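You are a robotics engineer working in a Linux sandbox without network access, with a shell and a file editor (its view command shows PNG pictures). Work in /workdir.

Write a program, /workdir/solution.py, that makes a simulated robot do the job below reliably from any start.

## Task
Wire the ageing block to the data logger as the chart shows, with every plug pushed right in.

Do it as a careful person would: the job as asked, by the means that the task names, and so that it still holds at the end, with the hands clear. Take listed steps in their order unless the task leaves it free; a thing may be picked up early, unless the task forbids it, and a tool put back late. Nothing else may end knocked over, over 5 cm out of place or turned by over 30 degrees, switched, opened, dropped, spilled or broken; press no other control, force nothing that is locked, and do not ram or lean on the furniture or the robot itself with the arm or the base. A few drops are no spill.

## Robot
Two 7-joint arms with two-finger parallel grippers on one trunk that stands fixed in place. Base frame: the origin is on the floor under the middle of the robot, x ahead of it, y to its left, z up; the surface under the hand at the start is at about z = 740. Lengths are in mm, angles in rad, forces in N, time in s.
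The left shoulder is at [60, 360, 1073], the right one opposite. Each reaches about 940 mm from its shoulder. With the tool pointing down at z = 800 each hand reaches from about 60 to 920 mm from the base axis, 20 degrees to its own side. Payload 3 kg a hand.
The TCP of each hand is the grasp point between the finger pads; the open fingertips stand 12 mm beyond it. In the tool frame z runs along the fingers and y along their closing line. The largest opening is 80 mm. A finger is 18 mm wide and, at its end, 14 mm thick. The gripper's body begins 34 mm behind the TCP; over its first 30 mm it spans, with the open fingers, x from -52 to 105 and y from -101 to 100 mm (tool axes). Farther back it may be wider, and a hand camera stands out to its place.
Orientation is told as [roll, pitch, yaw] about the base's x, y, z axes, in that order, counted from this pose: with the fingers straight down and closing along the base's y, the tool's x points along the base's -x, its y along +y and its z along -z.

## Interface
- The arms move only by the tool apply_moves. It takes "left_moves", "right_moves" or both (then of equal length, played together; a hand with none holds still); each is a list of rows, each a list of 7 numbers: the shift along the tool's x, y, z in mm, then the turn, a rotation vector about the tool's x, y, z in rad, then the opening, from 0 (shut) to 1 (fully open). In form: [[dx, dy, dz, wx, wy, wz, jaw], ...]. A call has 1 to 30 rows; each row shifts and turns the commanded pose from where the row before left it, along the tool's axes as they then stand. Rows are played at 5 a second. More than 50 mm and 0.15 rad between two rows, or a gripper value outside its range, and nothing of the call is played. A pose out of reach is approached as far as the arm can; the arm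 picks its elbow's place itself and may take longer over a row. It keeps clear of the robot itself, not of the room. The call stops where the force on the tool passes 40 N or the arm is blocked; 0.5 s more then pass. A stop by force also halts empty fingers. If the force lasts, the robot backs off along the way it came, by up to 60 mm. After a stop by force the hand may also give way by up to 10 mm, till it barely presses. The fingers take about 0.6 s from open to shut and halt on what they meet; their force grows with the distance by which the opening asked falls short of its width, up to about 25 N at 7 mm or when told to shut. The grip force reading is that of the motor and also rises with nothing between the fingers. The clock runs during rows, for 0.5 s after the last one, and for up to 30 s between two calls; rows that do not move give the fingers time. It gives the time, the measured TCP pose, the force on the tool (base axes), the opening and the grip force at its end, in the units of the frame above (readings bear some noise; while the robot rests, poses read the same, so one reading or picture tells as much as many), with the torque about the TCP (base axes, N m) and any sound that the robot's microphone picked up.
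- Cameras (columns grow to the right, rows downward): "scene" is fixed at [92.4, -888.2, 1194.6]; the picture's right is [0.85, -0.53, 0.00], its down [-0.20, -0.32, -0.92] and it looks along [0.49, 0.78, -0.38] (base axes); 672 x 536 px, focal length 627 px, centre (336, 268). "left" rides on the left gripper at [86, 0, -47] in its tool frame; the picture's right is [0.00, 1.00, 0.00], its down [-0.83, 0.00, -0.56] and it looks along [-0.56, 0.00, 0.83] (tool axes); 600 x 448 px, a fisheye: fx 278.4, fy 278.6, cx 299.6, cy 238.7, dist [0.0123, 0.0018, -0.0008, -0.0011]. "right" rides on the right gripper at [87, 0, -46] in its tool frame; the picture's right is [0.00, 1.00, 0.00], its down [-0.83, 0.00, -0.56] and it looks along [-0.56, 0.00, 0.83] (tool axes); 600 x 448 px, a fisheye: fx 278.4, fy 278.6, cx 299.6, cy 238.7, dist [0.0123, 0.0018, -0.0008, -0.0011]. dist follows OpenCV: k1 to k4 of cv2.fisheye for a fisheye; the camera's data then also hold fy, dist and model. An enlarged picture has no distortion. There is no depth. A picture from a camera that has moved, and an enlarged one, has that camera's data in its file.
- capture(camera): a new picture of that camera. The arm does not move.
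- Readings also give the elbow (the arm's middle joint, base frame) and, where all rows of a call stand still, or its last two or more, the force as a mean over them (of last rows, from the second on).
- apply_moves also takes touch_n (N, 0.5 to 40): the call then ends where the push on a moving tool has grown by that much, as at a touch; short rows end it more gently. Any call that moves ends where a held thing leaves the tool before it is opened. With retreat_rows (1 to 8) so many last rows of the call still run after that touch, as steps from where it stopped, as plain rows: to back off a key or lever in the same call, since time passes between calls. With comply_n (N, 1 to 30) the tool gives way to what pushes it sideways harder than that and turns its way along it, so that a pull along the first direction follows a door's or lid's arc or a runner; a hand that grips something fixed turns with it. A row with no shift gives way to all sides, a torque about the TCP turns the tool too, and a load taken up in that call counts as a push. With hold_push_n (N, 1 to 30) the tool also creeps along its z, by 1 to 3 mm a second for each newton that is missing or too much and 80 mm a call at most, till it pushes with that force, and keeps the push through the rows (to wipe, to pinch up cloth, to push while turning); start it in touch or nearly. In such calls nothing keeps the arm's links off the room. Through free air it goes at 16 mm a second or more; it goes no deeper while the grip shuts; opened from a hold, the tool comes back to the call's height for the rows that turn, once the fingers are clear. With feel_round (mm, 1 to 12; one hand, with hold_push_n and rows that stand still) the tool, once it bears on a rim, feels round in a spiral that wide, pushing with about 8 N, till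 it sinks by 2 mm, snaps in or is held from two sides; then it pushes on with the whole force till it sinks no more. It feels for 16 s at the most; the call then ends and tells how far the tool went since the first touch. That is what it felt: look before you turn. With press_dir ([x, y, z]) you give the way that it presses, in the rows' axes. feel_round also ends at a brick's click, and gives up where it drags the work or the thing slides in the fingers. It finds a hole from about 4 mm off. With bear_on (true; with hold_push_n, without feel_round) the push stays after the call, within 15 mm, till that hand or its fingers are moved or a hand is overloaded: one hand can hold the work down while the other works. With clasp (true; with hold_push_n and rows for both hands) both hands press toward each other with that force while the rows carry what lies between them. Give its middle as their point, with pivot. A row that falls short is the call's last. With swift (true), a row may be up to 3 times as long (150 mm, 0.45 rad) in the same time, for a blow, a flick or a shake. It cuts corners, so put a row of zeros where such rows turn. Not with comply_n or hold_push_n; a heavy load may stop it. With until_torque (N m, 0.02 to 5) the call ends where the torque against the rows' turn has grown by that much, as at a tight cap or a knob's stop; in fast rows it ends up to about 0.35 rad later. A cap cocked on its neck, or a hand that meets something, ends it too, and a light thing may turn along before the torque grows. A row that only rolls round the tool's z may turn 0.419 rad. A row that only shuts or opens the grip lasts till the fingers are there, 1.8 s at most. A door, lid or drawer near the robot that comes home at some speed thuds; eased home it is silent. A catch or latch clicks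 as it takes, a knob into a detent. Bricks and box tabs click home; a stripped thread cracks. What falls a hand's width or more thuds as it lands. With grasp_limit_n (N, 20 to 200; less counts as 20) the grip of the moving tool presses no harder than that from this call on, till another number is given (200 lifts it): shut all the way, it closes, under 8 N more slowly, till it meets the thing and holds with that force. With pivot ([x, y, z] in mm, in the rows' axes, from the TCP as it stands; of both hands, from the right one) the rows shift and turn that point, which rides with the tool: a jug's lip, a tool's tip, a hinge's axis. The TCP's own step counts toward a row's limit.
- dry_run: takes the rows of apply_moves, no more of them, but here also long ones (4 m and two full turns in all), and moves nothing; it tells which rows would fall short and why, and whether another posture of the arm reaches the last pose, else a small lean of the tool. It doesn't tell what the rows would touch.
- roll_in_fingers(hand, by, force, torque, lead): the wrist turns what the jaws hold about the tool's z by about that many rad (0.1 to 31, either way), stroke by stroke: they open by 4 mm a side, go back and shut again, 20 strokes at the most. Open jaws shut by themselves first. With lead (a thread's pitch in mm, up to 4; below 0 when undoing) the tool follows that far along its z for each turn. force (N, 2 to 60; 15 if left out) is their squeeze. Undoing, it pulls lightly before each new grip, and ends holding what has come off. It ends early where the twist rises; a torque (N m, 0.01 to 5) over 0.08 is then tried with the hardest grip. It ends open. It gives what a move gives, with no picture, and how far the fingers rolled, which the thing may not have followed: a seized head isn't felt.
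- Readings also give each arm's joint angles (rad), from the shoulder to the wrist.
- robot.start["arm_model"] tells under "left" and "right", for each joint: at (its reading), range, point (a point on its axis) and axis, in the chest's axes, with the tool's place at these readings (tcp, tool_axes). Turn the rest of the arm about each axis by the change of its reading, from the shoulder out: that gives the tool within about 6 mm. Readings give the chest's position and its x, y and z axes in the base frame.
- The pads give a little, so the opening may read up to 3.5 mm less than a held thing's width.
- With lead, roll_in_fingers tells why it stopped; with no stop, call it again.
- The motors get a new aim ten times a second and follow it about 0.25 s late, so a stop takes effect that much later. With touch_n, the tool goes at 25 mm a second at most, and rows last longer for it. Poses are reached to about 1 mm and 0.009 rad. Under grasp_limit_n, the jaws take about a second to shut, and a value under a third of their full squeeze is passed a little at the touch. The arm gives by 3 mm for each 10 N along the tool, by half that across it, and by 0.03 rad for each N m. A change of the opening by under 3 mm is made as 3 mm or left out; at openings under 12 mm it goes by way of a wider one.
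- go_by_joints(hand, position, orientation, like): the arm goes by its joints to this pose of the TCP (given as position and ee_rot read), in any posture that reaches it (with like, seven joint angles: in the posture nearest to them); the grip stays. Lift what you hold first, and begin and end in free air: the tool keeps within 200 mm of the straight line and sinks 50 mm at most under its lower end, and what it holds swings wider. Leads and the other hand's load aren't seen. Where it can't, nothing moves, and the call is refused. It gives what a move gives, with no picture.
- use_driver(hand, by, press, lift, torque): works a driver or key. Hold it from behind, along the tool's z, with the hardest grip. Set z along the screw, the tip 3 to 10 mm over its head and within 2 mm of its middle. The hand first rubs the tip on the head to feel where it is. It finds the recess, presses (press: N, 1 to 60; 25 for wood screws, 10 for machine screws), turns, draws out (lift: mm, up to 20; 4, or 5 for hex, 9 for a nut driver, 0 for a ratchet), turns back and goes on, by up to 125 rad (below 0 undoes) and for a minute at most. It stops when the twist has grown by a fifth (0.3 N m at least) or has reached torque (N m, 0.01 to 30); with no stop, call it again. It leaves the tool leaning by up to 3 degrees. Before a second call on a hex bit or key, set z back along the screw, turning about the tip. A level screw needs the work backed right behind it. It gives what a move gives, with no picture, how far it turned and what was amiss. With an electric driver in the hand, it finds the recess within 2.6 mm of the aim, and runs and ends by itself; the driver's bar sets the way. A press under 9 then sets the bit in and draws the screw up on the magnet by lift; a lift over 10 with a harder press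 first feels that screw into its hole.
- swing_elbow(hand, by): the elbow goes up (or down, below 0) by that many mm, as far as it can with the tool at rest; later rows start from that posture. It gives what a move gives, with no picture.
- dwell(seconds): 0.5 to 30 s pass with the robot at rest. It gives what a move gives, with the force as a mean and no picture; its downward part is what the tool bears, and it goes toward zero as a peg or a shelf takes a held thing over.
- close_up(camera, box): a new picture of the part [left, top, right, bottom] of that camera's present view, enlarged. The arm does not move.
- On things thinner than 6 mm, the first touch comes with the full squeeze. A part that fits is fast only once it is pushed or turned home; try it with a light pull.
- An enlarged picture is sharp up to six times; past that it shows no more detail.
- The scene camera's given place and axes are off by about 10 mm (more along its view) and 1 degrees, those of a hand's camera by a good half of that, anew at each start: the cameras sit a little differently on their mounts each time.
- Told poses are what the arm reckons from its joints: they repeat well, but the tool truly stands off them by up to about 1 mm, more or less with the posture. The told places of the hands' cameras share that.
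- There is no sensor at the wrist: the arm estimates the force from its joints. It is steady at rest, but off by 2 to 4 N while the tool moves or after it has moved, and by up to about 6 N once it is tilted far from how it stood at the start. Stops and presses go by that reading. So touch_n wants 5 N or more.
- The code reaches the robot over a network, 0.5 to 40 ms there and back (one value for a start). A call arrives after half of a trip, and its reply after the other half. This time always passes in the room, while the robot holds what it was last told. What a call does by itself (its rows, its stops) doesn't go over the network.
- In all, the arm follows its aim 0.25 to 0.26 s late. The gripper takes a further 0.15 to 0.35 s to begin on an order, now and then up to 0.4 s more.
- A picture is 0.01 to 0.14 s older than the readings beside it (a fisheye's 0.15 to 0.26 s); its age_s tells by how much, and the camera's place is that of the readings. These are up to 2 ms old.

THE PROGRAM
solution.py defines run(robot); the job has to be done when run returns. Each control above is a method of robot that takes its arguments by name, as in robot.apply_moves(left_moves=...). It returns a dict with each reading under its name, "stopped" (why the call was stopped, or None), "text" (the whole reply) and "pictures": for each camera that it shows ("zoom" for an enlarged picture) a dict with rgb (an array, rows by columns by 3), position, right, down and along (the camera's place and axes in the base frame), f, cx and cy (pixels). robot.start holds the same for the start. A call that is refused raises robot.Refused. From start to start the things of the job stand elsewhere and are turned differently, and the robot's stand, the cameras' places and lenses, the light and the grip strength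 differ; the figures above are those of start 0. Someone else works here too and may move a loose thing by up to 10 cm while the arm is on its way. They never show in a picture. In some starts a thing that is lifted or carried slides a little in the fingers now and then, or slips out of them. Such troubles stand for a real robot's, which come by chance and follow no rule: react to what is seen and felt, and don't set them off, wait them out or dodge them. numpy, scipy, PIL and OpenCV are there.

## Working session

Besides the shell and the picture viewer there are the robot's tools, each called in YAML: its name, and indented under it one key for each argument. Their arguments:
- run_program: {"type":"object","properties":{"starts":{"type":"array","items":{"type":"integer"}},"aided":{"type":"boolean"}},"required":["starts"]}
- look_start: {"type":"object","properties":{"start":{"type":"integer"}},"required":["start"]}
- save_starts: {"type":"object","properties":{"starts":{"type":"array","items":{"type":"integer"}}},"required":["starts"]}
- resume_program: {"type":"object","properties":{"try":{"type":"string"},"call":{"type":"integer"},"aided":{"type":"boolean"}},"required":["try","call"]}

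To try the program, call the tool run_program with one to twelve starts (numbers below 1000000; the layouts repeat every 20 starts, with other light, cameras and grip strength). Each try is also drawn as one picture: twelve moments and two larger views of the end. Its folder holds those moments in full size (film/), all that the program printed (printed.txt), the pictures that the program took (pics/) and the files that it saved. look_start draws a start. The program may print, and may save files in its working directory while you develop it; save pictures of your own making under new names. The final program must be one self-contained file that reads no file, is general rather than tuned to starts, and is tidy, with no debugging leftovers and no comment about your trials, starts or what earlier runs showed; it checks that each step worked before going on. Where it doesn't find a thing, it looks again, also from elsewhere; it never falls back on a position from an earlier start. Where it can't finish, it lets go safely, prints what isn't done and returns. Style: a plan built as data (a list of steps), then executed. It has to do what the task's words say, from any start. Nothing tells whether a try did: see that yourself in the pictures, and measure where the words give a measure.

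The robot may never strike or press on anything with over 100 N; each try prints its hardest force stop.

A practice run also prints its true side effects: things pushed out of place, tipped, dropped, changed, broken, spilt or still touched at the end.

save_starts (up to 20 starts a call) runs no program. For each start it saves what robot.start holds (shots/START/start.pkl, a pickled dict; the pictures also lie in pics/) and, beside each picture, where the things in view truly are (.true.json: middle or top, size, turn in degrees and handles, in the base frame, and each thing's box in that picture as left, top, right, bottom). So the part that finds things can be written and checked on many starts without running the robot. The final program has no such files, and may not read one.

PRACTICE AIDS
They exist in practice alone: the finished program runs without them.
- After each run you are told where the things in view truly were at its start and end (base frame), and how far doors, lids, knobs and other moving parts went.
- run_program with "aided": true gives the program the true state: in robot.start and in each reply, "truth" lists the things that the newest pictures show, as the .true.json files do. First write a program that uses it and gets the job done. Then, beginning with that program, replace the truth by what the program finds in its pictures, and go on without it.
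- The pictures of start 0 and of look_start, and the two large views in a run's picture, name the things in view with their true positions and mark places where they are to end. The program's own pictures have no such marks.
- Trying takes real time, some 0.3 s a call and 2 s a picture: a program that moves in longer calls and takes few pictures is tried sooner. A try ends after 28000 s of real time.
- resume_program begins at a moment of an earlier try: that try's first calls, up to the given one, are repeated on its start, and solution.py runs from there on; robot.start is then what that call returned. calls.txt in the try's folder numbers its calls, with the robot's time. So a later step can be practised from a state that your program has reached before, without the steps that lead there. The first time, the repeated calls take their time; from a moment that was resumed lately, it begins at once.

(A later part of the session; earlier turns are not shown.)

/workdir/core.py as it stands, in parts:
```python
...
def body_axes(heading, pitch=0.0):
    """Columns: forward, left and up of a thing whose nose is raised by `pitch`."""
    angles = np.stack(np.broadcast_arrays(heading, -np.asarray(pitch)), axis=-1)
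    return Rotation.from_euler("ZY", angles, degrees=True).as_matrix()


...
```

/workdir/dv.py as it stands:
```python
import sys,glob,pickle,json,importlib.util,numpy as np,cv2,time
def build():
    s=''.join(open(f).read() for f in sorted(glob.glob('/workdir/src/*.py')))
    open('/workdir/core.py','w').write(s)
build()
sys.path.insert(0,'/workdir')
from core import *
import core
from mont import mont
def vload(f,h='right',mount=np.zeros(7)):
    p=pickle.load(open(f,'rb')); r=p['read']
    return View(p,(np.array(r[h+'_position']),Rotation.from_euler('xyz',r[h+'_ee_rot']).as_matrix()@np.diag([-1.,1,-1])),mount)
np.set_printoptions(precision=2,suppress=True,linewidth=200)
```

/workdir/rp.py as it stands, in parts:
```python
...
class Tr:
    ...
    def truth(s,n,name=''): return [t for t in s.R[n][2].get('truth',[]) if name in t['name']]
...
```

```bash
cd /workdir; ./sm2 038_start78; grep -n "^== \|^!! \|^  > \|passed its" runs/038_start78/log.txt | grep -v checkpoint | sed 's/stopped in row \([0-9]*\) ([a-z]* hand): the force on the tool passed its limit at \([0-9]*\).*/FORCE\2/' | cut -c1-190 | head -150
```

```text
start78  4:greC=poF 5:gre4=upo 6:bluD=upo 7:blu5=u!A.rpoFL!B.rRu!C.r# 8:red2=nFnFnupoLoFFr 9:redA=upHo 10:bla3=po 11:blaE=nFnFnFnpHoFLoFoLoF!D.rdnpdpdp!E.rukpo 12:yelB=po 13:yel1=pduupoLo 14:rest= 15:insp= 16:blu5=!C.ruRuRuRuRuRu!F.rR!G.r# 17:rest= 18:insp= 19:with=!H. | 1234ABCDE strayed 32 real 3354
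      A the left arm stopped: it fell short
      B the right arm stopped: stopped in row  (right hand): the held thing left the tool; the com
      C the  lead lies where the hands get at neither plug nor cord
      D the  plug did not snap into socket E
      E the fingers met something above the  plug
      F no  plug could be brought within reach
      G no loose  plug was found
      H the  plug is not right in socket 
2:== ('calibrate', 'left') t 0.0
15:== ('calibrate', 'right') t 21.2
28:== ('study_chart',) t 47.9
31:!! chart: A-red-2, B-yellow-1, C-green-4, D-blue-5, E-black-3
32:== ('survey_leads',) t 50.7
43:== ('connect', 'green', 'C') t 67.3
49:  > pick ('left', 0.0, 20.0) (array([ 408.9, -137.1,  746.5]), -87, '')
56:  > held [ 0.3 -0.1  1.4] 0
57:  > offer C 1.0
61:  > held [-0.2 -0.8  1.1] 0
65:#53 offer/push_home l 3 [466.4, 86.5, 794.5] [0, -19, 3] F [6.0, -1.0, 1.0] w 20.9 FORCE40
70:== ('connect', 'green', '4') t 103.8
78:  > pull left (array([385.8,  20.4, 753.5]), -92, 0) (array([385.8,  20.4, 766. ]), -92, 0) (array([294. , -19.1, 766. ]), -92, 0)
97:  > pick ('left', 0.0, 20.0) (array([ 303.6, -102.9,  746.5]), -96, '')
104:  > held [ 1.1 -0.3  1.1] 0
105:  > offer 4 1.0
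109:  > held [ 0.1 -0.4  0.9] 0
117:== ('connect', 'blue', 'D') t 175.6
124:  > pull right (array([468.6, 228.2, 755.5]), 2, 20) (array([468.6, 228.2, 766. ]), 2, 20) (array([338.6, 224.4, 766. ]), 2, 20)
145:  > pick ('right', 0.0, 20.0) (array([416.3, 201.3, 746.5]), -18, '')
152:  > held [-0.2  0.1  0.3] 0
153:  > offer D 1.0
157:  > held [ 0.9 -0.4 -0.6] 0
165:== ('connect', 'blue', '5') t 256.7
174:  > pull left (array([432.7, 246.3, 755.5]), 23, 20) (array([432.7, 246.3, 766. ]), 23, 20) (array([313.2, 195.1, 766. ]), 23, 20)
185:!! connect blue 5: the left arm stopped: it fell short
186:  > recover
200:  > pick ('right', 0.0, 20.0) (array([400.5, 231.7, 746.5]), 24, '')
207:  > held [-1.4 -0.4  1.4] 0
208:  > offer 5 1.0
212:  > held [-1.1 -0.4  1.1] 2
220:#185 offer/push_home r 3 [528.6, -223.3, 793.1] [0, -19, -2] F [-4.5, 2.4, 2.1] w 21.1 FORCE40
223:  > level
225:!! connect blue 5: the right arm stopped: stopped in row 8 (right hand): the held thing left the tool; the commanded pose is now the measured one
226:  > recover
268:  > reel_in blue
273:  > pull left (array([348.2, -90.8, 753.5]), -65, 0) (array([368.2, -90.8, 800. ]), -65, 0) (array([424.5, 387. , 800. ]), -65, 0)
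296:!! connect blue 5: the blue lead lies where the hands get at neither plug nor cord
297:  > recover
303:!! FAILED ('connect', 'blue', '5')
305:== ('connect', 'red', '2') t 456.4
306:  > nudge 
309:  > stroke right 0 -80 72 from [ 551.5 -134.8] -21.68 crowd [25.7 25.   0.   0. ]
312:#265 make_room/nudge r 11 [461.5, -187.2, 836.1] [0, -12, -21] F [-0.4, 1.0, -0.5] w 0.0 FORCE40
316:  > nudge 
319:  > stroke right 0 -80 68 from [ 554.1 -137.3] -19.41 crowd [25.7 23.3  0.   0. ]
322:#273 make_room/nudge r 11 [466.9, -192.0, 836.0] [-1, -11, -19] F [-2.5, 2.2, -1.3] w 0.0 FORCE40
326:  > nudge 
329:  > stroke right 180 -80 32 from [ 557.  -139.3] -17.36 crowd [25.7 22.1  0.   0. ]
353:  > pull left (array([ 402.3, -315.7,  753.5]), -22, 0) (array([ 402.3, -315.7,  766. ]), -22, 0) (array([ 337.3, -289.7,  766. ]), -22, 0)
372:  > pick ('left', 0.0, 20.0) (array([ 383.8, -310.9,  746.5]), -18, '')
379:  > held [-0.8 -0.9  1.2] 0
380:  > offer 2 1.0
384:  > held [ 1.1 -0.4 -3.9] 12
396:  > level
408:  > offer 2 1.0
412:  > held [-5.6 -0.7 -0.7] 0
422:#363 let_go/set_opening l 5 [478.0, -83.2, 797.9] [1, -20, -9] F [-0.5, -0.1, 1.5] w 27.1 FORCE40
423:!! connect red 2: the left arm stopped: FORCE40
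424:  > recover
432:== ('connect', 'red', 'A') t 652.1
439:  > pull left (array([ 338.7, -106.9,  753.5]), -47, 0) (array([ 338.7, -106.9,  766. ]), -47, 0) (array([ 290.7, -259.6,  766. ]), -47, 0)
457:  > pick ('right', 0.0, -20.0) (array([ 377.3, -311.9,  751. ]), -65, 'SIDE')
464:  > hand_over ('left', 0.0, 20.0)
474:  > offer A 1.0
478:  > held [-1.3 -0.7 -0.1] 0
486:== ('connect', 'black', '3') t 740.2
492:  > pick ('right', 0.0, 20.0) (array([ 679.1, -348.7,  746.5]), 21, '')
499:  > held [ 0.6 -0.2  0.6] 0
500:  > offer 3 1.0
504:  > held [ 1.2 -0.  -0.4] 0
517:== ('connect', 'black', 'E') t 790.3
518:  > nudge 
521:  > stroke right 0 -80 16 from [ 543.5 -132.5] -8.55 crowd [7.8 0.  0.  6. ]
524:#446 make_room/nudge r 7 [464.6, -201.8, 835.1] [0, -12, -8] F [-3.2, -0.5, 2.7] w 0.0 FORCE40
528:  > nudge 
531:  > stroke right 0 -80 16 from [ 544.8 -132.7] -7.71 crowd [6.2 0.  0.  5.2]
534:#454 make_room/nudge r 7 [466.2, -203.0, 834.6] [0, -12, -8] F [-1.8, 1.7, 1.2] w 0.0 FORCE40
538:  > nudge 
541:  > stroke right 0 -80 12 from [ 545.7 -133.3] -7.17 crowd [5.3 0.  0.  4.4]
544:#462 make_room/nudge r 6 [468.3, -203.0, 834.6] [0, -12, -7] F [-0.4, 2.6, 0.0] w 0.0 FORCE40
548:  > nudge 
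551:  > stroke right 0 -80 12 from [ 546.8 -133.9] -6.48 crowd [4.1 0.  0.  3.6]
562:  > pick ('right', 0.0, -20.0) (array([ 601.3, -294.3,  751. ]), -20, 'SIDE')
569:  > hand_over ('left', 0.0, 20.0)
579:  > offer E 1.0
583:  > held [-0.9 -0.8 -0.4] 7
588:#500 offer/push_home l 3 [471.4, 7.5, 795.0] [0, -15, 1] F [0.3, -1.0, 1.6] w 20.9 FORCE46
590:  > level
602:  > offer E 1.0
606:  > held [-1.5 -0.1 -0.1] 2
610:#519 offer/push_home l 3 [472.1, 5.9, 794.9] [0, -16, 3] F [-3.3, 0.1, 2.0] w 20.9 FORCE40
612:  > offer E -2.0
616:  > held [-2.3 -1.3 -0. ] 8
623:  > level
635:  > offer E 1.0
639:  > held [-3.9 -0.9  0.1] 3
643:#547 offer/push_home l 3 [477.8, 3.1, 793.8] [0, -19, 5] F [-1.1, -2.6, 2.7] w 20.9 FORCE40
645:!! connect black E: the black plug did not snap into socket E
646:  > recover
649:  > put_down (array([363.1, -21.8, 746.5]), 0, '')
660:  > nudge 
663:  > stroke right 0 -20 8 from [ 553.3 -135.9] -3.2 crowd [0.  0.  0.7 6.4]
678:  > pick ('left', 0.0, 0.0) (array([366.3, -17. , 746.5]), 37, '')
685:  > held [-8.4 -0.1  6.4] -1
686:  > put_down (array([348.1, 135.5, 746.5]), 0, '')
703:  > pick ('left', 0.0, 0.0) (array([353.8, 136.8, 751. ]), 53, 'SIDE')
710:  > put_down (array([ 348.1, -224.5,  746.5]), 0, '')
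723:  > pick ('right', 0.0, -20.0) (array([ 376.3, -215.6,  751. ]), -14, 'SIDE')
728:!! connect black E: the fingers met something above the black plug
729:  > recover
741:  > pull right (array([ 333.8, -223.4,  753.5]), 55, 0) (array([ 333.8, -223.4,  766. ]), 55, 0) (array([ 401.4, -368.4,  766. ]), 55, 0)
758:  > rake right (array([ 365.7, -184.5,  760. ]), 93, 20) (array([ 369.2, -244.4,  760. ]), 93, 20)
771:  > pick ('left', 0.0, 20.0) (array([ 373.6, -266.1,  746.5]), -38, '')
778:  > held [-2.5 -0.6  0.5] -2
779:  > offer E 1.0
783:  > held [-2.7 -1.   1.6] -2
792:== ('connect', 'yellow', 'B') t 1231.1
797:  > pick ('left', 0.0, 20.0) (array([650.2, 323.8, 746.5]), 23, '')
804:  > held [-2.  -0.3  0.4] 0
805:  > offer B 1.0
809:  > held [-2.  -0.9  0. ] 0
817:== ('connect', 'yellow', '1') t 1265.3
828:  > pick ('left', 180.0, 20.0) (array([553.5, 266.6, 746.5]), 50, '')
835:  > held [-6.5 -0.4  0.4] 0
836:  > put_down (array([350. , 154.8, 746.5]), 30, '')
849:  > pull left (array([365.9, 196.2, 755.5]), 41, 20) (array([365.9, 196.2, 766. ]), 41, 20) (array([328. , 209.2, 766. ]), 41, 20)
851:  > pull right (array([365.9, 196.2, 755.5]), 41, 20) (array([365.9, 196.2, 766. ]), 41, 20) (array([328. , 209.2, 766. ]), 41, 20)
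871:  > pick ('right', 0.0, 20.0) (array([357.3, 250.7, 746.5]), 62, '')
878:  > held [-0.2  0.3  0.4] 0
879:  > offer 1 1.0
883:  > held [0.2 0.2 0. ] 0
888:  > level
900:  > offer 1 1.0
904:  > held [-0.6  0.4 -0.5] 0
912:== ('restore_logger',) t 1418.1
914:== ('inspect',) t 1418.1
918:  > gaps {'A': -0.5, 'B': -0.4, 'C': 1.8, 'D': 0.4}
921:  > gaps {'A': -0.1, 'B': 0.1, 'C': 1.4, 'D': 0.4, 'E': -0.6}
925:  > gaps {'1': -0.2, '2': -0.2, '3': 0.6, '4': -0.2}
927:== ('connect', 'blue', '5') t 1432.1
934:!! connect blue 5: the blue lead lies where the hands get at neither plug nor cord
935:  > recover
947:  > pull left (array([ 434.5, -197.5,  755.5]), -8, 20) (array([ 434.5, -197.5,  766. ]), -8, 20) (array([ 334.6, -192.9,  766. ]), -8, 20)
998:  > reel_in blue
1003:  > pull left (array([ 387. , -134.8,  755.5]), -37, 20) (array([ 407. , -134.8,  800. ]), -37, 20) (array([429.3, 375.7, 800. ]), -37, 20)
1053:  > reel_in blue
1058:  > pull left (array([ 381.1, -123.9,  755.5]), -37, 20) (array([ 401.1, -123.9,  800. ]), -37, 20) (array([429.3, 375.7, 800. ]), -37, 20)
1109:  > reel_in blue
1114:  > pull left (array([ 392.7, -146.3,  755.5]), -37, 20) (array([ 412.7, -146.3,  800. ]), -37, 20) (array([429.3, 375.7, 800. ]), -37, 20)
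```

View /workdir/runs/038_start78/film.png

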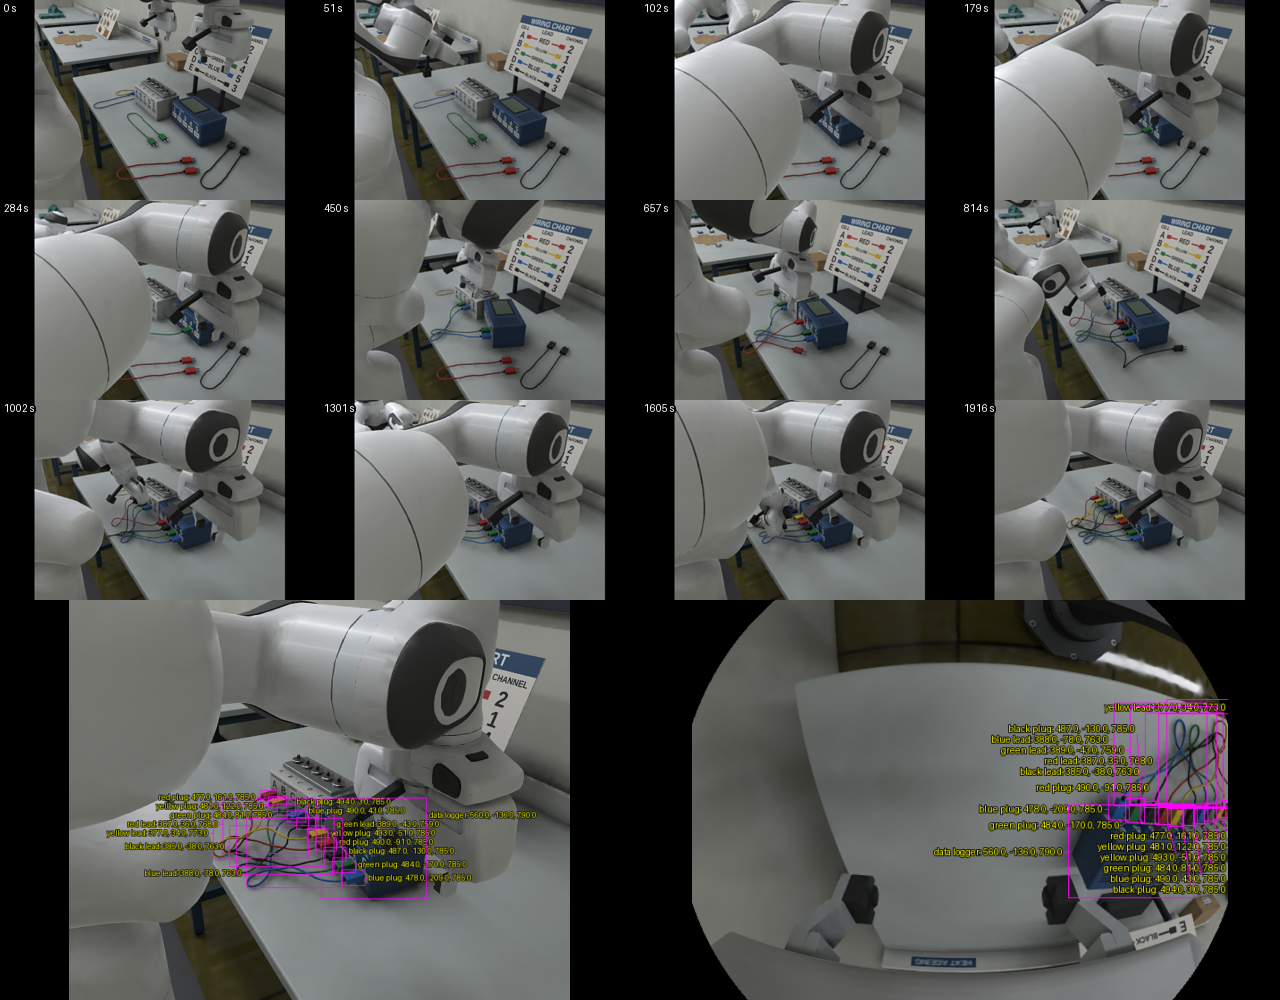

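```bash
cd /workdir; ./lg 038_start78 208 240 230; cat t30.py
```

```text
  > offer 5 1.0
#175 offer/carry r 26 [467.1,-220.2,863.8] [0,-20,-2] F [-1.3,-0.4,-0.1] w 21.1  
#176 offer/sight r 3 [467.2,-219.4,886.1] [0,-20,-2] F [0.5,1.6,0.3] w 21.1  
#177 offer/sight capture right
  > held [-1.1 -0.4  1.1] 2
#178 insert/offer r 15 [505.6,-222.9,793.8] [0,-21,-2] F [-2.4,0.7,-0.2] w 21.1  
#179 dry every row is in reach
#180 offer/hold_logger l 26 [614.9,-184.8,864.6] [0,-15,-137] F [-0.3,0.4,1.1] w 80.1  
#181 offer/hold_logger l 6 [615.6,-185.3,854.2] [0,-15,-137] F [-0.8,1.3,2.9] w 80.1 TOUCH6
#182 hold_logger/bear_down l 8 [615.7,-185.5,854.1] [0,-15,-137] F [-4.5,3.2,28.9] w 79.9  
#183 offer/feel_for_hole r 2 [523.0,-223.1,792.6] [0,-20,-2] F [-2.5,1.8,1.7] w 21.1 it sank and bears again,or is held from two sides 
#184 offer/push_home r 3 [525.7,-223.1,793.1] [0,-19,-1] F [-23.0,0.4,7.7] w 21.1  
#185 offer/push_home r 3 [528.6,-223.3,793.1] [0,-19,-2] F [-4.5,2.4,2.1] w 21.1 FORCE40
#186 insert/offer r 6 [506.8,-220.6,794.0] [0,-19,-3] F [17.1,6.7,-1.2] w 21.1  
#187 insert/offer l 27 [370.4,469.6,1034.2] [0,0,0] F [0.4,-1.3,1.5] w 80.1  
  > level
#188 join/carry r 15 [452.6,-145.9,863.3] [0,-19,-1] F [0.0,0.0,0.9] w 0.0 the held thing left the tool 
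!! connect blue 5: the right arm stopped: the held thing left the tool
  > recover
#189 works/recover l 1 [370.2,468.9,1034.6] [0,0,0] F [0.4,-0.1,0.7] w 80.1  
#190 works/recover r 3 [452.6,-145.4,904.7] [0,-19,-1] F [-1.2,0.9,-2.1] w 0.0  
#191 recover/park r 9 [369.1,-470.1,1020.9] [0,0,0] F [-0.6,0.9,0.0] w 0.0  
#192 unwind/change_posture go_by_joints [369.8,-470.2,1019.5] [-2.262,1.358,2.086,2.709,-1.018,1.583,0.506]
#193 recover/relocate r 12 [440.0,-139.9,890.4] [0,-28,-2] F [-2.9,2.5,-0.3] w 0.0  
#194 recover/relocate capture right
#195 manages/park r 10 [370.1,-470.0,1021.0] [0,0,0] F [1.0,0.8,-0.7] w 0.0  
#196 dry every row is in reach
#197 find_plugs/map_round l 7 [476.7,356.3,976.7] [0,15,0] F [-0.2,0.1,1.0] w 80.1  
#198 find_plugs/map_round capture left
#199 manages/park l 5 [369.2,469.4,1021.6] [0,0,0] F [0.8,0.4,1.9] w 80.1  
#200 dry every row is in reach
#201 find_plugs/map_round r 6 [476.2,-382.9,973.5] [0,14,0] F [0.3,-1.0,1.5] w 80.1  
#202 find_plugs/map_round capture right
"""logger/block truth over time, with actions"""
from rp import *
run=sys.argv[1]; lo,hi=map(int,sys.argv[2:4]); T=Tr(run); last=None
for l in open(f'runs/{run}/log.txt'):
    if l.startswith('#'):
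        n=int(l.split()[0][1:])
        if lo<=n<=hi and 'capture' in l:
            t=T.truth(n,'data logger')
            if t:
                cur=(*t[0]['centre'][:2],t[0]['yaw']+90)
                if last is None or np.abs(np.subtract(cur,last)).max()>1.5: print('   logger',n,cur); last=cur
    elif 'n' in dir() and lo<=n<=hi and (l.startswith('== (') or l.startswith('!!') or l.startswith('  > nudge') or l.startswith('  > offer')or l.startswith('  > pull')): print(n,l.strip()[:110].replace('array',''))
```

```bash
cd /workdir; ./lg 038_start78 305 345 200; ./lg 038_start78 408 431 200; ./lg 038_start78 579 645 170
```

```text
== ('connect','red','2') t 456.4
  > nudge 
#261 nudge/relocate r 3 [389.6,-70.0,889.9] [0,-28,-21] F [-0.6,1.5,0.0] w 80.1  
#262 nudge/relocate capture right
  > stroke right 0 -80 72 from [ 551.5 -134.8] -21.68 crowd [25.7 25.   0.   0. ]
#263 make_room/nudge r 4 [449.3,-180.9,904.2] [0,-12,-22] F [0.3,1.3,0.1] w 0.0  
#264 make_room/nudge r 8 [450.1,-180.9,834.2] [0,-12,-22] F [-1.4,0.7,-1.7] w 0.0  
#265 make_room/nudge r 11 [461.5,-187.2,836.1] [0,-12,-21] F [-0.4,1.0,-0.5] w 0.0 FORCE40
#266 make_room/nudge r 5 [457.7,-185.6,905.6] [0,-12,-21] F [-2.0,0.2,1.5] w 0.0  
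#267 nudge/relocate r 6 [388.9,-69.8,890.6] [0,-28,-22] F [1.7,1.8,-0.1] w 0.0  
#268 nudge/relocate capture right
  > nudge 
#269 nudge/relocate r 3 [389.9,-78.5,889.4] [0,-28,-19] F [0.6,0.3,0.2] w 0.0  
#270 nudge/relocate capture right
  > stroke right 0 -80 68 from [ 554.1 -137.3] -19.41 crowd [25.7 23.3  0.   0. ]
#271 make_room/nudge r 4 [453.7,-186.8,905.6] [0,-12,-19] F [-1.8,0.0,1.3] w 0.0  
#272 make_room/nudge r 8 [454.8,-187.2,834.2] [0,-12,-20] F [0.4,1.8,0.7] w 0.0  
#273 make_room/nudge r 11 [466.9,-192.0,836.0] [-1,-11,-19] F [-2.5,2.2,-1.3] w 0.0 FORCE40
#274 make_room/nudge r 5 [463.0,-192.2,904.6] [0,-11,-19] F [-1.3,1.4,-0.2] w 0.0  
#275 nudge/relocate r 6 [389.5,-79.3,890.1] [0,-28,-20] F [-2.0,1.2,0.5] w 0.0  
#276 nudge/relocate capture right
  > nudge 
#277 nudge/relocate r 3 [390.5,-87.0,890.0] [0,-28,-18] F [-0.6,1.7,0.0] w 0.0  
#278 nudge/relocate capture right
  > stroke right 180 -80 32 from [ 557.  -139.3] -17.36 crowd [25.7 22.1  0.   0. ]
#279 make_room/nudge r 7 [655.3,-85.5,905.9] [0,-12,-17] F [-1.8,-0.2,-1.6] w 0.0  
#280 make_room/nudge r 8 [655.5,-85.7,825.5] [0,-12,-17] F [-1.0,-1.7,1.0] w 0.0  
#281 make_room/nudge r 11 [624.6,-73.8,832.6] [0,-12,-17] F [18.1,0.8,7.6] w 0.0  
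#282 make_room/nudge r 5 [625.0,-74.5,901.6] [0,-12,-17] F [-2.0,-1.4,0.3] w 0.0  
#283 nudge/relocate r 8 [388.7,-86.9,889.2] [0,-28,-17] F [-1.3,-0.5,0.3] w 0.0  
#284 nudge/relocate capture right
#285 dry every row is in reach
#286 find_plugs/map_round r 10 [477.3,-285.2,973.5] [0,15,0] F [0.2,-0.2,-2.2] w 79.9  
#287 find_plugs/map_round capture right
#288 dry every row is in reach
#289 relay/map_round r 10 [368.5,-16.4,972.5] [0,15,0] F [0.7,-2.7,-1.4] w 79.9  
#290 relay/map_round capture right
#291 dry every row is in reach
#292 manages/park r 12 [368.8,-470.4,1020.1] [0,0,0] F [1.4,1.4,-0.8] w 79.9  
#293 unwind/change_posture go_by_joints [369.7,-469.9,1020.0] [-2.26,1.361,2.087,2.71,-1.019,1.585,0.508]
#294 dry left hand would fall short: row 1,2,3,5 (row 1: joint 3,7 at its end (1 is at the shoulder); short by 11.0 mm and 0.017 rad; another posture of th
  > offer 2 1.0
#351 offer/carry l 17 [404.9,-73.0,864.9] [0,-20,-8] F [-0.1,-0.2,1.3] w 20.9  
#352 offer/sight l 3 [404.9,-73.0,886.5] [0,-20,-8] F [-0.5,-1.3,1.0] w 20.9  
#353 offer/sight capture left
  > held [-5.6 -0.7 -0.7] 0
#354 insert/offer l 15 [445.3,-77.1,794.7] [0,-21,-8] F [-0.3,-0.3,1.6] w 20.9  
#355 dry every row is in reach
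#356 offer/hold_logger r 17 [550.8,-92.3,864.0] [0,40,-39] F [1.5,0.8,-0.3] w 80.1  
#357 offer/hold_logger r 6 [550.8,-92.8,854.9] [0,40,-39] F [1.2,-1.6,0.0] w 80.1 TOUCH6
#358 hold_logger/bear_down r 8 [551.1,-92.6,854.8] [0,40,-39] F [-6.4,-5.7,29.7] w 79.9  
#359 offer/feel_for_hole l 2 [467.0,-81.2,795.9] [1,-20,-9] F [-2.1,3.3,1.1] w 20.9 it sank and bears again,or is held from two sides 
#360 offer/push_home l 3 [468.6,-81.5,796.0] [1,-19,-9] F [-21.4,11.1,4.4] w 20.9  
#361 offer/push_home l 3 [472.4,-82.1,795.9] [1,-19,-9] F [-29.5,11.9,3.3] w 20.9  ['heard: snap']
#362 offer/let_go l 2 [472.4,-82.1,795.8] [1,-19,-9] F [-24.3,9.6,2.5] w 20.9  
#363 let_go/set_opening l 5 [478.0,-83.2,797.9] [1,-20,-9] F [-0.5,-0.1,1.5] w 27.1 FORCE40
!! connect red 2: the left arm stopped: FORCE40
  > recover
#364 works/recover l 8 [478.5,-83.1,904.4] [1,-20,-9] F [-0.5,-0.9,1.0] w 27.1  
#365 recover/park l 15 [368.8,470.1,1019.7] [-1,0,0] F [-0.7,-0.6,0.1] w 27.1  
#366 works/recover r 5 [551.4,-92.7,919.8] [0,40,-39] F [0.1,-0.8,-0.9] w 80.1  
#367 recover/park r 11 [371.1,-469.5,1027.7] [0,0,0] F [0.3,1.1,0.0] w 80.1  
#368 recover/relocate r 12 [371.4,-105.8,893.7] [0,-28,-9] F [-0.4,-0.1,0.4] w 80.1  
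#369 recover/relocate capture right
== checkpoint 9 call 369
  > offer E 1.0
#493 offer/carry l 14 [414.1,4.5,864.7] [0,-20,3] F [-1.5,-0.6,1.3] w 20.9  
#494 offer/sight l 3 [414.2,3.9,886.4] [0,-20,3] F [-0.7,-0.9,0.1] w 20.9  
#495 offer/sight capture left
  > held [-0.9 -0.8 -0.4] 7
#496 insert/offer l 14 [449.9,6.5,795.1] [0,-21,3] F [0.2,-1.8,0.7] w 20.9  
#497 offer/feel_for_hole l 2 [466.1,8.4,794.6] [0,-16,1] F [-0.2,-1.7,0.9] w 20.9 it sank and bears again,or is held from two sides 
#498 offer/push_home l 3 [466.8,8.3,795.1] [0,-16,1] F [-22.7,2.8,5.5] w 20.9  
#499 offer/push_home l 3 [468.8,8.2,795.2] [0,-15,1] F [-35.8,5.0,11.4] w 20.9  
#500 offer/push_home l 3 [471.4,7.5,795.0] [0,-15,1] F [0.3,-1.0,1.6] w 20.9 FORCE46
#501 insert/offer l 6 [442.0,6.1,794.2] [0,-15,1] F [1.2,-0.3,1.1] w 20.9  
  > level
#502 join/carry l 9 [355.4,-21.4,864.8] [0,-20,0] F [0.8,0.0,0.3] w 20.9  
#503 level/join l 12 [472.9,-14.6,946.7] [-47,-14,14] F [-0.6,-3.2,2.1] w 20.9  
#504 level/join r 14 [507.6,-49.2,967.5] [47,14,15] F [1.1,-2.8,-0.1] w 44.4  
#505 level/join r 9 [495.4,-25.9,944.0] [47,14,14] F [1.8,0.2,0.7] w 44.4  
#506 join/set_opening r 5 [495.2,-26.2,943.6] [47,14,15] F [2.4,-0.4,1.1] w 13.2  
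#507 level/set_opening l 5 [473.0,-14.8,946.3] [-47,-14,14] F [-2.0,-2.1,1.6] w 29.0  
#508 level/set_opening l 5 [473.0,-15.0,946.5] [-47,-14,14] F [-1.9,-1.9,1.8] w 20.9  
#509 part/set_opening r 5 [495.2,-26.1,943.6] [47,14,14] F [1.5,-0.1,-0.3] w 44.2  
#510 level/part r 5 [522.9,-78.8,997.3] [47,14,14] F [0.8,-0.1,-0.7] w 44.2  
#511 level/part r 12 [368.8,-469.5,1019.8] [0,0,0] F [2.5,2.3,1.4] w 44.2  
#512 level/part l 6 [472.8,-14.6,947.0] [0,-20,0] F [0.4,-0.1,0.6] w 20.9  
  > offer E 1.0
#513 offer/carry l 15 [412.2,3.8,865.1] [0,-20,3] F [-0.3,-0.4,0.8] w 20.9  
#514 offer/sight l 3 [412.0,3.5,887.2] [0,-20,3] F [-0.7,-0.8,-0.7] w 20.9  
#515 offer/sight capture left
  > held [-1.5 -0.1 -0.1] 2
#516 insert/offer l 15 [451.1,4.9,794.7] [0,-21,4] F [0.5,-2.2,0.2] w 20.9  
#517 offer/feel_for_hole l 2 [468.3,6.5,794.8] [0,-17,3] F [-1.5,-2.3,1.6] w 20.9 it sank and bears again,or is held from two sides 
#518 offer/push_home l 3 [469.0,6.4,795.0] [0,-17,3] F [-24.2,3.5,5.9] w 20.9  
#519 offer/push_home l 3 [472.1,5.9,794.9] [0,-16,3] F [-3.3,0.1,2.0] w 20.9 FORCE40
#520 insert/offer l 7 [442.5,4.2,794.4] [0,-17,3] F [1.1,-1.3,1.4] w 20.9  
  > offer E -2.0
#521 offer/carry l 7 [413.6,3.4,864.5] [0,-20,3] F [0.1,-0.3,1.4] w 20.9  
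#522 offer/sight l 3 [412.6,3.3,886.1] [0,-20,3] F [0.8,-2.2,-0.1] w 20.9  
#523 offer/sight capture left
  > held [-2.3 -1.3 -0. ] 8
#524 insert/offer l 15 [454.3,4.9,794.3] [0,-18,4] F [-1.6,-0.1,1.8] w 20.9  
#525 offer/feel_for_hole l 2 [472.0,5.0,799.5] [0,-15,5] F [-2.5,1.3,0.6] w 20.9 it sank and bears again,or is held from two sides 
#526 offer/push_home l 3 [472.2,5.0,799.7] [0,-15,5] F [-27.6,4.6,4.9] w 20.9  
#527 offer/push_home l 3 [477.6,3.2,799.0] [0,-14,5] F [-32.5,0.5,5.0] w 20.9  
#528 offer/push_home l 3 [484.1,2.5,797.7] [0,-15,4] F [-30.2,-3.5,2.5] w 20.9  
#529 insert/offer l 6 [467.4,4.9,799.3] [0,-15,5] F [1.7,-0.9,0.3] w 20.9  
  > level
#530 join/carry l 10 [361.3,-21.9,864.8] [0,-20,0] F [-1.0,-1.2,-0.4] w 20.9  
#531 level/join l 12 [475.1,-15.3,948.0] [-47,-14,14] F [1.4,-2.6,1.0] w 20.9  
#532 level/join r 14 [507.2,-49.1,965.9] [47,14,14] F [-0.7,-0.8,0.4] w 44.2  
#533 level/join r 8 [495.6,-26.1,943.6] [47,14,14] F [0.5,-1.4,0.8] w 44.2  
#534 join/set_opening r 5 [495.8,-26.9,942.6] [47,14,14] F [0.9,-3.3,0.8] w 12.5  
#535 level/set_opening l 5 [475.8,-15.8,947.1] [-47,-14,14] F [1.3,-3.5,1.5] w 29.0  
#536 level/set_opening l 5 [475.8,-15.7,947.0] [-47,-14,14] F [1.1,-1.5,1.3] w 20.9  
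#537 part/set_opening r 5 [495.4,-26.3,943.7] [47,14,14] F [1.4,-0.9,-0.3] w 44.4  
#538 level/part r 4 [522.8,-78.9,996.7] [47,14,14] F [0.3,-0.2,-0.8] w 44.4  
#539 level/part r 12 [370.9,-470.2,1020.6] [0,0,0] F [1.0,2.5,1.6] w 44.4  
#540 level/part l 6 [475.4,-15.8,946.8] [0,-20,0] F [0.8,-1.9,2.3] w 20.9  
  > offer E 1.0
#541 offer/carry l 15 [415.2,2.3,864.9] [0,-20,4] F [-1.2,-1.7,2.2] w 20.9  
#542 offer/sight l 3 [414.9,2.9,886.8] [0,-20,4] F [-1.1,-2.0,-0.6] w 20.9  
#543 offer/sight capture left
  > held [-3.9 -0.9  0.1] 3
#544 insert/offer l 15 [455.3,2.9,794.2] [0,-21,5] F [0.1,-0.6,2.0] w 20.9  
#545 offer/feel_for_hole l 2 [474.6,4.0,793.6] [0,-20,5] F [-3.1,-2.0,1.7] w 20.9 it sank and bears again,or is held from two sides 
#546 offer/push_home l 3 [476.1,3.5,793.8] [0,-19,5] F [-22.8,0.8,5.4] w 20.9  
#547 offer/push_home l 3 [477.8,3.1,793.8] [0,-19,5] F [-1.1,-2.6,2.7] w 20.9 FORCE40
#548 insert/offer l 6 [448.6,0.4,793.6] [0,-19,5] F [0.3,-1.4,1.8] w 20.9  
!! connect black E: the black plug did not snap into socket E
```

```bash
cd /workdir; cat rp.py; cat > t41.py <<'E'
from rp import *
T=Tr('038_start78')
for n in (177,194,198,202,262,284,369):
    lg=T.truth(n,'data logger'); 
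    if not lg: continue
    c=np.array(lg[0]['centre'],float); h=lg[0]['yaw']+90; A=body_axes(h)
    print(n,c,h,[(p['name'][:4],((np.array(p['centre'])-c)@A).round(1).tolist(),p.get('tilt'),p['yaw']) for p in T.truth(n,'blue plug')+T.truth(n,'green plug')])
E
python t41.py; grep -c "" runs/038*/log.txt; grep -h "insert/offer . [67] " runs/03[5-8]*/log.txt | cut -c1-110 | awk '{print}' | head -40
```

```text
from dv import *
class Tr:
    def __init__(s,run):
        s.run=run; f=open(f'/workdir/runs/{run}/rec.pkl','rb'); R=[]
        while 1:
            try: R.append(pickle.load(f))
            except Exception: break
        st=sorted((pickle.load(open(p,'rb')) for p in glob.glob(f'/workdir/runs/{run}/state_*.pkl')),key=lambda x:x[0])
        s.states=st; s.off=0
        l=next(l for l in open(f'/workdir/runs/{run}/log.txt') if l.startswith('#')); s.off=int(l.split()[0][1:])-1
        s.R={i+s.off:r for i,r in enumerate(R)}
    def bench(s,n): return [b for k,b in s.states if k<=n][-1] if s.states[0][0]<=n else s.states[0][1]
    def view(s,n):
        name,k,o=s.R[n]; h=s.bench(n).hands[k['camera']]
        pic=o['pictures']['zoom' if name=='close_up' else k['camera']]; cam=View(pic); off,turn=h.tool_from_camera
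        return View(pic,(cam.position+off@cam.axes,cam.axes.T@turn),h.mount),h
    def truth(s,n,name=''): return [t for t in s.R[n][2].get('truth',[]) if name in t['name']]
    def pics(s): return [n for n,r in s.R.items() if r[0] in('capture','close_up')]
def bgr(v): return np.ascontiguousarray(v.rgb[...,::-1])
def draw(im,v,plug,col=(0,255,255),z=1):
    C=Solid(plug.centre,plug.axes,PLUG_HALF).corners()
    for i in range(8):
        for b in(1,2,4):
            if i&b==0: cv2.line(im,*[tuple(np.int32((v.project(C[j])+.5)*z*16-8)) for j in(i,i|b)],col,1,cv2.LINE_AA,4)
def tplug(t):
    p=Plug(t['name'].split()[0],np.array(t['centre']),wrap(t['yaw']+90),t['tilt']-90.); p.centre=p.point(-4); return p
def gam(im,g=.7): return np.uint8(255*(im/255)**g)
177 [ 615. -146.  790.] -2.0 [('blue', [-135.3, -78.8, 87.0], 92, -92.0), ('blue', [-139.7, 189.2, -5.0], 90, -88.0), ('gree', [-72.6, -40.6, -5.0], 90, -92.0), ('gree', [-145.0, 228.1, -5.0], 90, -86.0)]
194 [ 553. -136.  790.] -20.0 [('blue', [-77.2, -80.2, -5.0], 91, -109.0), ('blue', [-129.6, 148.6, -5.0], 90, -88.0), ('gree', [-73.9, -39.7, -5.0], 91, -111.0), ('gree', [-146.7, 183.9, -5.0], 90, -86.0)]
202 [ 553. -136.  790.] -20.0 [('blue', [-77.2, -80.2, -5.0], 91, -109.0), ('blue', [-129.6, 148.6, -5.0], 90, -88.0), ('gree', [-73.9, -39.7, -5.0], 91, -111.0), ('gree', [-146.7, 183.9, -5.0], 90, -86.0)]
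262 [ 552. -135.  790.] -21.0 [('blue', [-76.9, -78.8, -5.0], 89, -114.0), ('blue', [-130.9, 145.8, -5.0], 90, -88.0), ('gree', [-73.5, -40.0, -5.0], 91, -112.0), ('gree', [-148.6, 180.7, -5.0], 90, -86.0)]
284 [ 541. -132.  790.] -8.0 [('blue', [-75.7, -79.3, -5.0], 90, -101.0), ('blue', [-83.5, 170.0, -5.0], 90, -88.0), ('gree', [-73.2, -39.6, -5.0], 90, -99.0), ('gree', [-92.9, 208.1, -5.0], 90, -86.0)]
369 [ 544. -133.  790.] -9.0 [('blue', [-75.4, -79.8, -5.0], 90, -101.0), ('blue', [-89.6, 169.1, -5.0], 90, -88.0), ('gree', [-72.5, -40.8, -5.0], 90, -99.0), ('gree', [-99.6, 207.0, -5.0], 90, -86.0)]
runs/038_start66/log.txt:541
runs/038_start68/log.txt:1088
runs/038_start69/log.txt:628
runs/038_start71/log.txt:544
runs/038_start72/log.txt:414
runs/038_start73/log.txt:396
runs/038_start74/log.txt:443
runs/038_start75/log.txt:459
runs/038_start76/log.txt:451
runs/038_start77/log.txt:531
runs/038_start78/log.txt:1312
runs/038_start79/log.txt:431
#74 insert/offer l 6 [678.3, -142.6, 793.2] [0, -21, 4] F [0.3, 0.8, 1.0] w 21.4  
#92 insert/offer l 7 [681.0, -143.6, 795.1] [1, -20, 4] F [1.6, 0.6, 0.5] w 21.1  
#99 insert/offer l 6 [679.4, -143.4, 795.9] [0, -17, 4] F [-0.1, 0.1, 0.8] w 21.1  
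#117 insert/offer l 6 [678.1, -142.8, 794.2] [0, -20, 4] F [2.0, 1.2, 1.4] w 21.1  
#432 insert/offer l 6 [670.3, -101.1, 794.0] [1, -19, 12] F [2.8, -1.5, 0.0] w 21.3  
#175 insert/offer r 6 [657.7, -102.4, 796.2] [1, -20, 2] F [1.6, 0.2, 0.2] w 21.3  
#193 insert/offer r 7 [660.8, -101.1, 793.4] [0, -20, 1] F [2.0, -0.3, -0.4] w 21.3  
#119 insert/offer r 6 [516.4, -264.0, 795.2] [0, -19, -7] F [0.2, 1.2, 2.2] w 21.3  
#186 insert/offer r 6 [506.8, -220.6, 794.0] [0, -19, -3] F [17.1, 6.7, -1.2] w 21.1  
#338 insert/offer l 7 [446.2, -78.8, 794.4] [1, -22, -8] F [1.7, 0.0, 0.6] w 20.7  
#501 insert/offer l 6 [442.0, 6.1, 794.2] [0, -15, 1] F [1.2, -0.3, 1.1] w 20.9  
#520 insert/offer l 7 [442.5, 4.2, 794.4] [0, -17, 3] F [1.1, -1.3, 1.4] w 20.9  
#529 insert/offer l 6 [467.4, 4.9, 799.3] [0, -15, 5] F [1.7, -0.9, 0.3] w 20.9  
#548 insert/offer l 6 [448.6, 0.4, 793.6] [0, -19, 5] F [0.3, -1.4, 1.8] w 20.9  
#755 insert/offer r 6 [452.3, -54.5, 795.1] [0, -20, -1] F [1.7, 0.3, -1.1] w 20.9  
```

```bash
cd /workdir
rm -rf src_old1; cp -r src src_old6; cat t34.py t35.py ed.py dv.py; cat t39.py
```

```text
from lays import *
import os
class R0:
    start=pickle.load(open('shots/0/start.pkl','rb'))
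    class Refused(Exception): pass
def charts():
    out={}
    for f in sorted(glob.glob('runs/*/state_*.pkl')):
        i=int(f.split('start')[1].split('/')[0])%20
        if i in out: continue
        try: b=pickle.load(open(f,'rb'))[1]; out[i]=(b.chart.middle,b.chart.heading)
        except Exception as e: pass
    for i in range(20):
        for t in things(i):
            if 'chart' in t['name'] and i not in out: out[i]=(np.array(t['centre']),t['yaw']+90)
    return out
CH=charts()
def bench(i):
    b=Wirer(R0)
    for t in things(i):
        h=t.get('yaw',0)+90
        if t['name']=='ageing block': b.block=b.block.placed(*(np.array(t['centre'])-60*ahead(h))[:2],h)
        if t['name']=='data logger': b.logger=b.logger.placed(*(np.array(t['centre'])-60*ahead(h))[:2],h)
    b.logger_start=b.logger
    b.chart=Chart(*CH[i]) if i in CH else Chart(at_height((b.block.centre+b.logger.centre)/2+[210,0,0],251),0)
    return b
if __name__=='__main__':
    for i in range(20):
        b=bench(i); l=b.logger
        corner=l.middle+105*leftward(l.heading)+15*ahead(l.heading)
        gap=-((corner-b.block.middle)@leftward(b.block.heading))-105
        print(i,'blk',b.block.middle[:2].round(),round(b.block.heading),'log',l.middle[:2].round(),round(l.heading),'crowd',b.crowding(l,'12DE').round(),'gap front %.0f least %.0f foot %.0f'%(gap,least_gap(l.solids(),b.block.solids()),least_gap(l.solids(),b.chart.solids())),i in CH)
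from t34 import *
def sim(i,order,seed=0):
    b=bench(i); out=[]; rn=np.random.default_rng(seed)
    def nudge(cost):
        best=min(b.strokes(cost),key=lambda s:s[0],default=None)
        if best is None or best[0]>=cost(b.logger): raise Trouble('stuck')
        _,hand,side,left,length=best; g=rn.uniform(.7,1.1) if seed else 1; e=rn.normal()*10*bool(seed)
        for _ in range(min(length,32)//4): b.logger=b.logger.pushed(side,left+e,4*g)
        out.append({0:'F',180:'H',90:'R',-90:'G'}[side]+'l'*(hand.name=='left')+f'{left}/{min(length,32)}')
    b.nudge=nudge
    for s in order:
        try: b.make_room(s)
        except Trouble as t: out.append('!'+s)
        if len(out) and out[-1][-1]!=')' and not out[-1][0]=='!': out[-1]+=f'({s}:{b.strayed(b.logger):.0f})'
        b.plugged[s]='red'
        if seed and s in '12345' and rn.random()<.3:
            l=b.logger.pushed(0,(3-int(s))*40,rn.uniform(0,8))
            if least_gap(l.solids(),b.chart.solids())>0: b.logger=l
    try: b.restore_logger()
    except Trouble: out.append('!rest')
    return ' '.join(out)+f' => {b.strayed(b.logger):.0f}'
if __name__=='__main__':
  N=0;n=0
  for i in range(20):
    for seed in range(6):
        o=sim(i,['C42AD53EB1','C4D5B12A3E','C4D52A3EB1'][seed%3],seed); N+=1; n+=o.count('/')
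        if '!' in o or o.count('/')>5: print(i,seed,o)
  print(N,n/N)
def sub(f,a,b,n=1):
    p=f'/workdir/src/{f}.py'; s=open(p).read()
    assert s.count(a)>=1,(f,a)
    assert n==0 or s.count(a)==n,(f,s.count(a),a)
    open(p,'w').write(s.replace(a,b))
def between(f,a,z,b):
    p=f'/workdir/src/{f}.py'; s=open(p).read()
    assert s.count(a)==1,(f,s.count(a),a)
    i=s.index(a); j=s.index(z,i+1) if z else len(s)
    open(p,'w').write(s[:i]+b+s[j:])
import sys,glob,pickle,json,importlib.util,numpy as np,cv2,time
def build():
    s=''.join(open(f).read() for f in sorted(glob.glob('/workdir/src/*.py')))
    open('/workdir/core.py','w').write(s)
build()
sys.path.insert(0,'/workdir')
from core import *
import core
from mont import mont
def vload(f,h='right',mount=np.zeros(7)):
    p=pickle.load(open(f,'rb')); r=p['read']
    return View(p,(np.array(r[h+'_position']),Rotation.from_euler('xyz',r[h+'_ee_rot']).as_matrix()@np.diag([-1.,1,-1])),mount)
np.set_printoptions(precision=2,suppress=True,linewidth=200)
from rp import *
R,M=pickle.load(open('det.pkl','rb'))
R=[r for r in R if r['dist']<270]
K='con con2 tail vis top ring mean p10 deep'.split()
for c in('black','blue','green'):
  print(c,'no cand',sum(m[2]==c for m in M))
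  for ok in(1,0):
    A=np.array([[r[k] for k in K] for r in R if r['c']==c and (r['err']<6 if ok else r['err']>14)],float)
    print(c,ok,len(A),K); 
    if len(A): print(np.percentile(A,[0,1,5,50] if ok else [50,90,97,100],axis=0))
```

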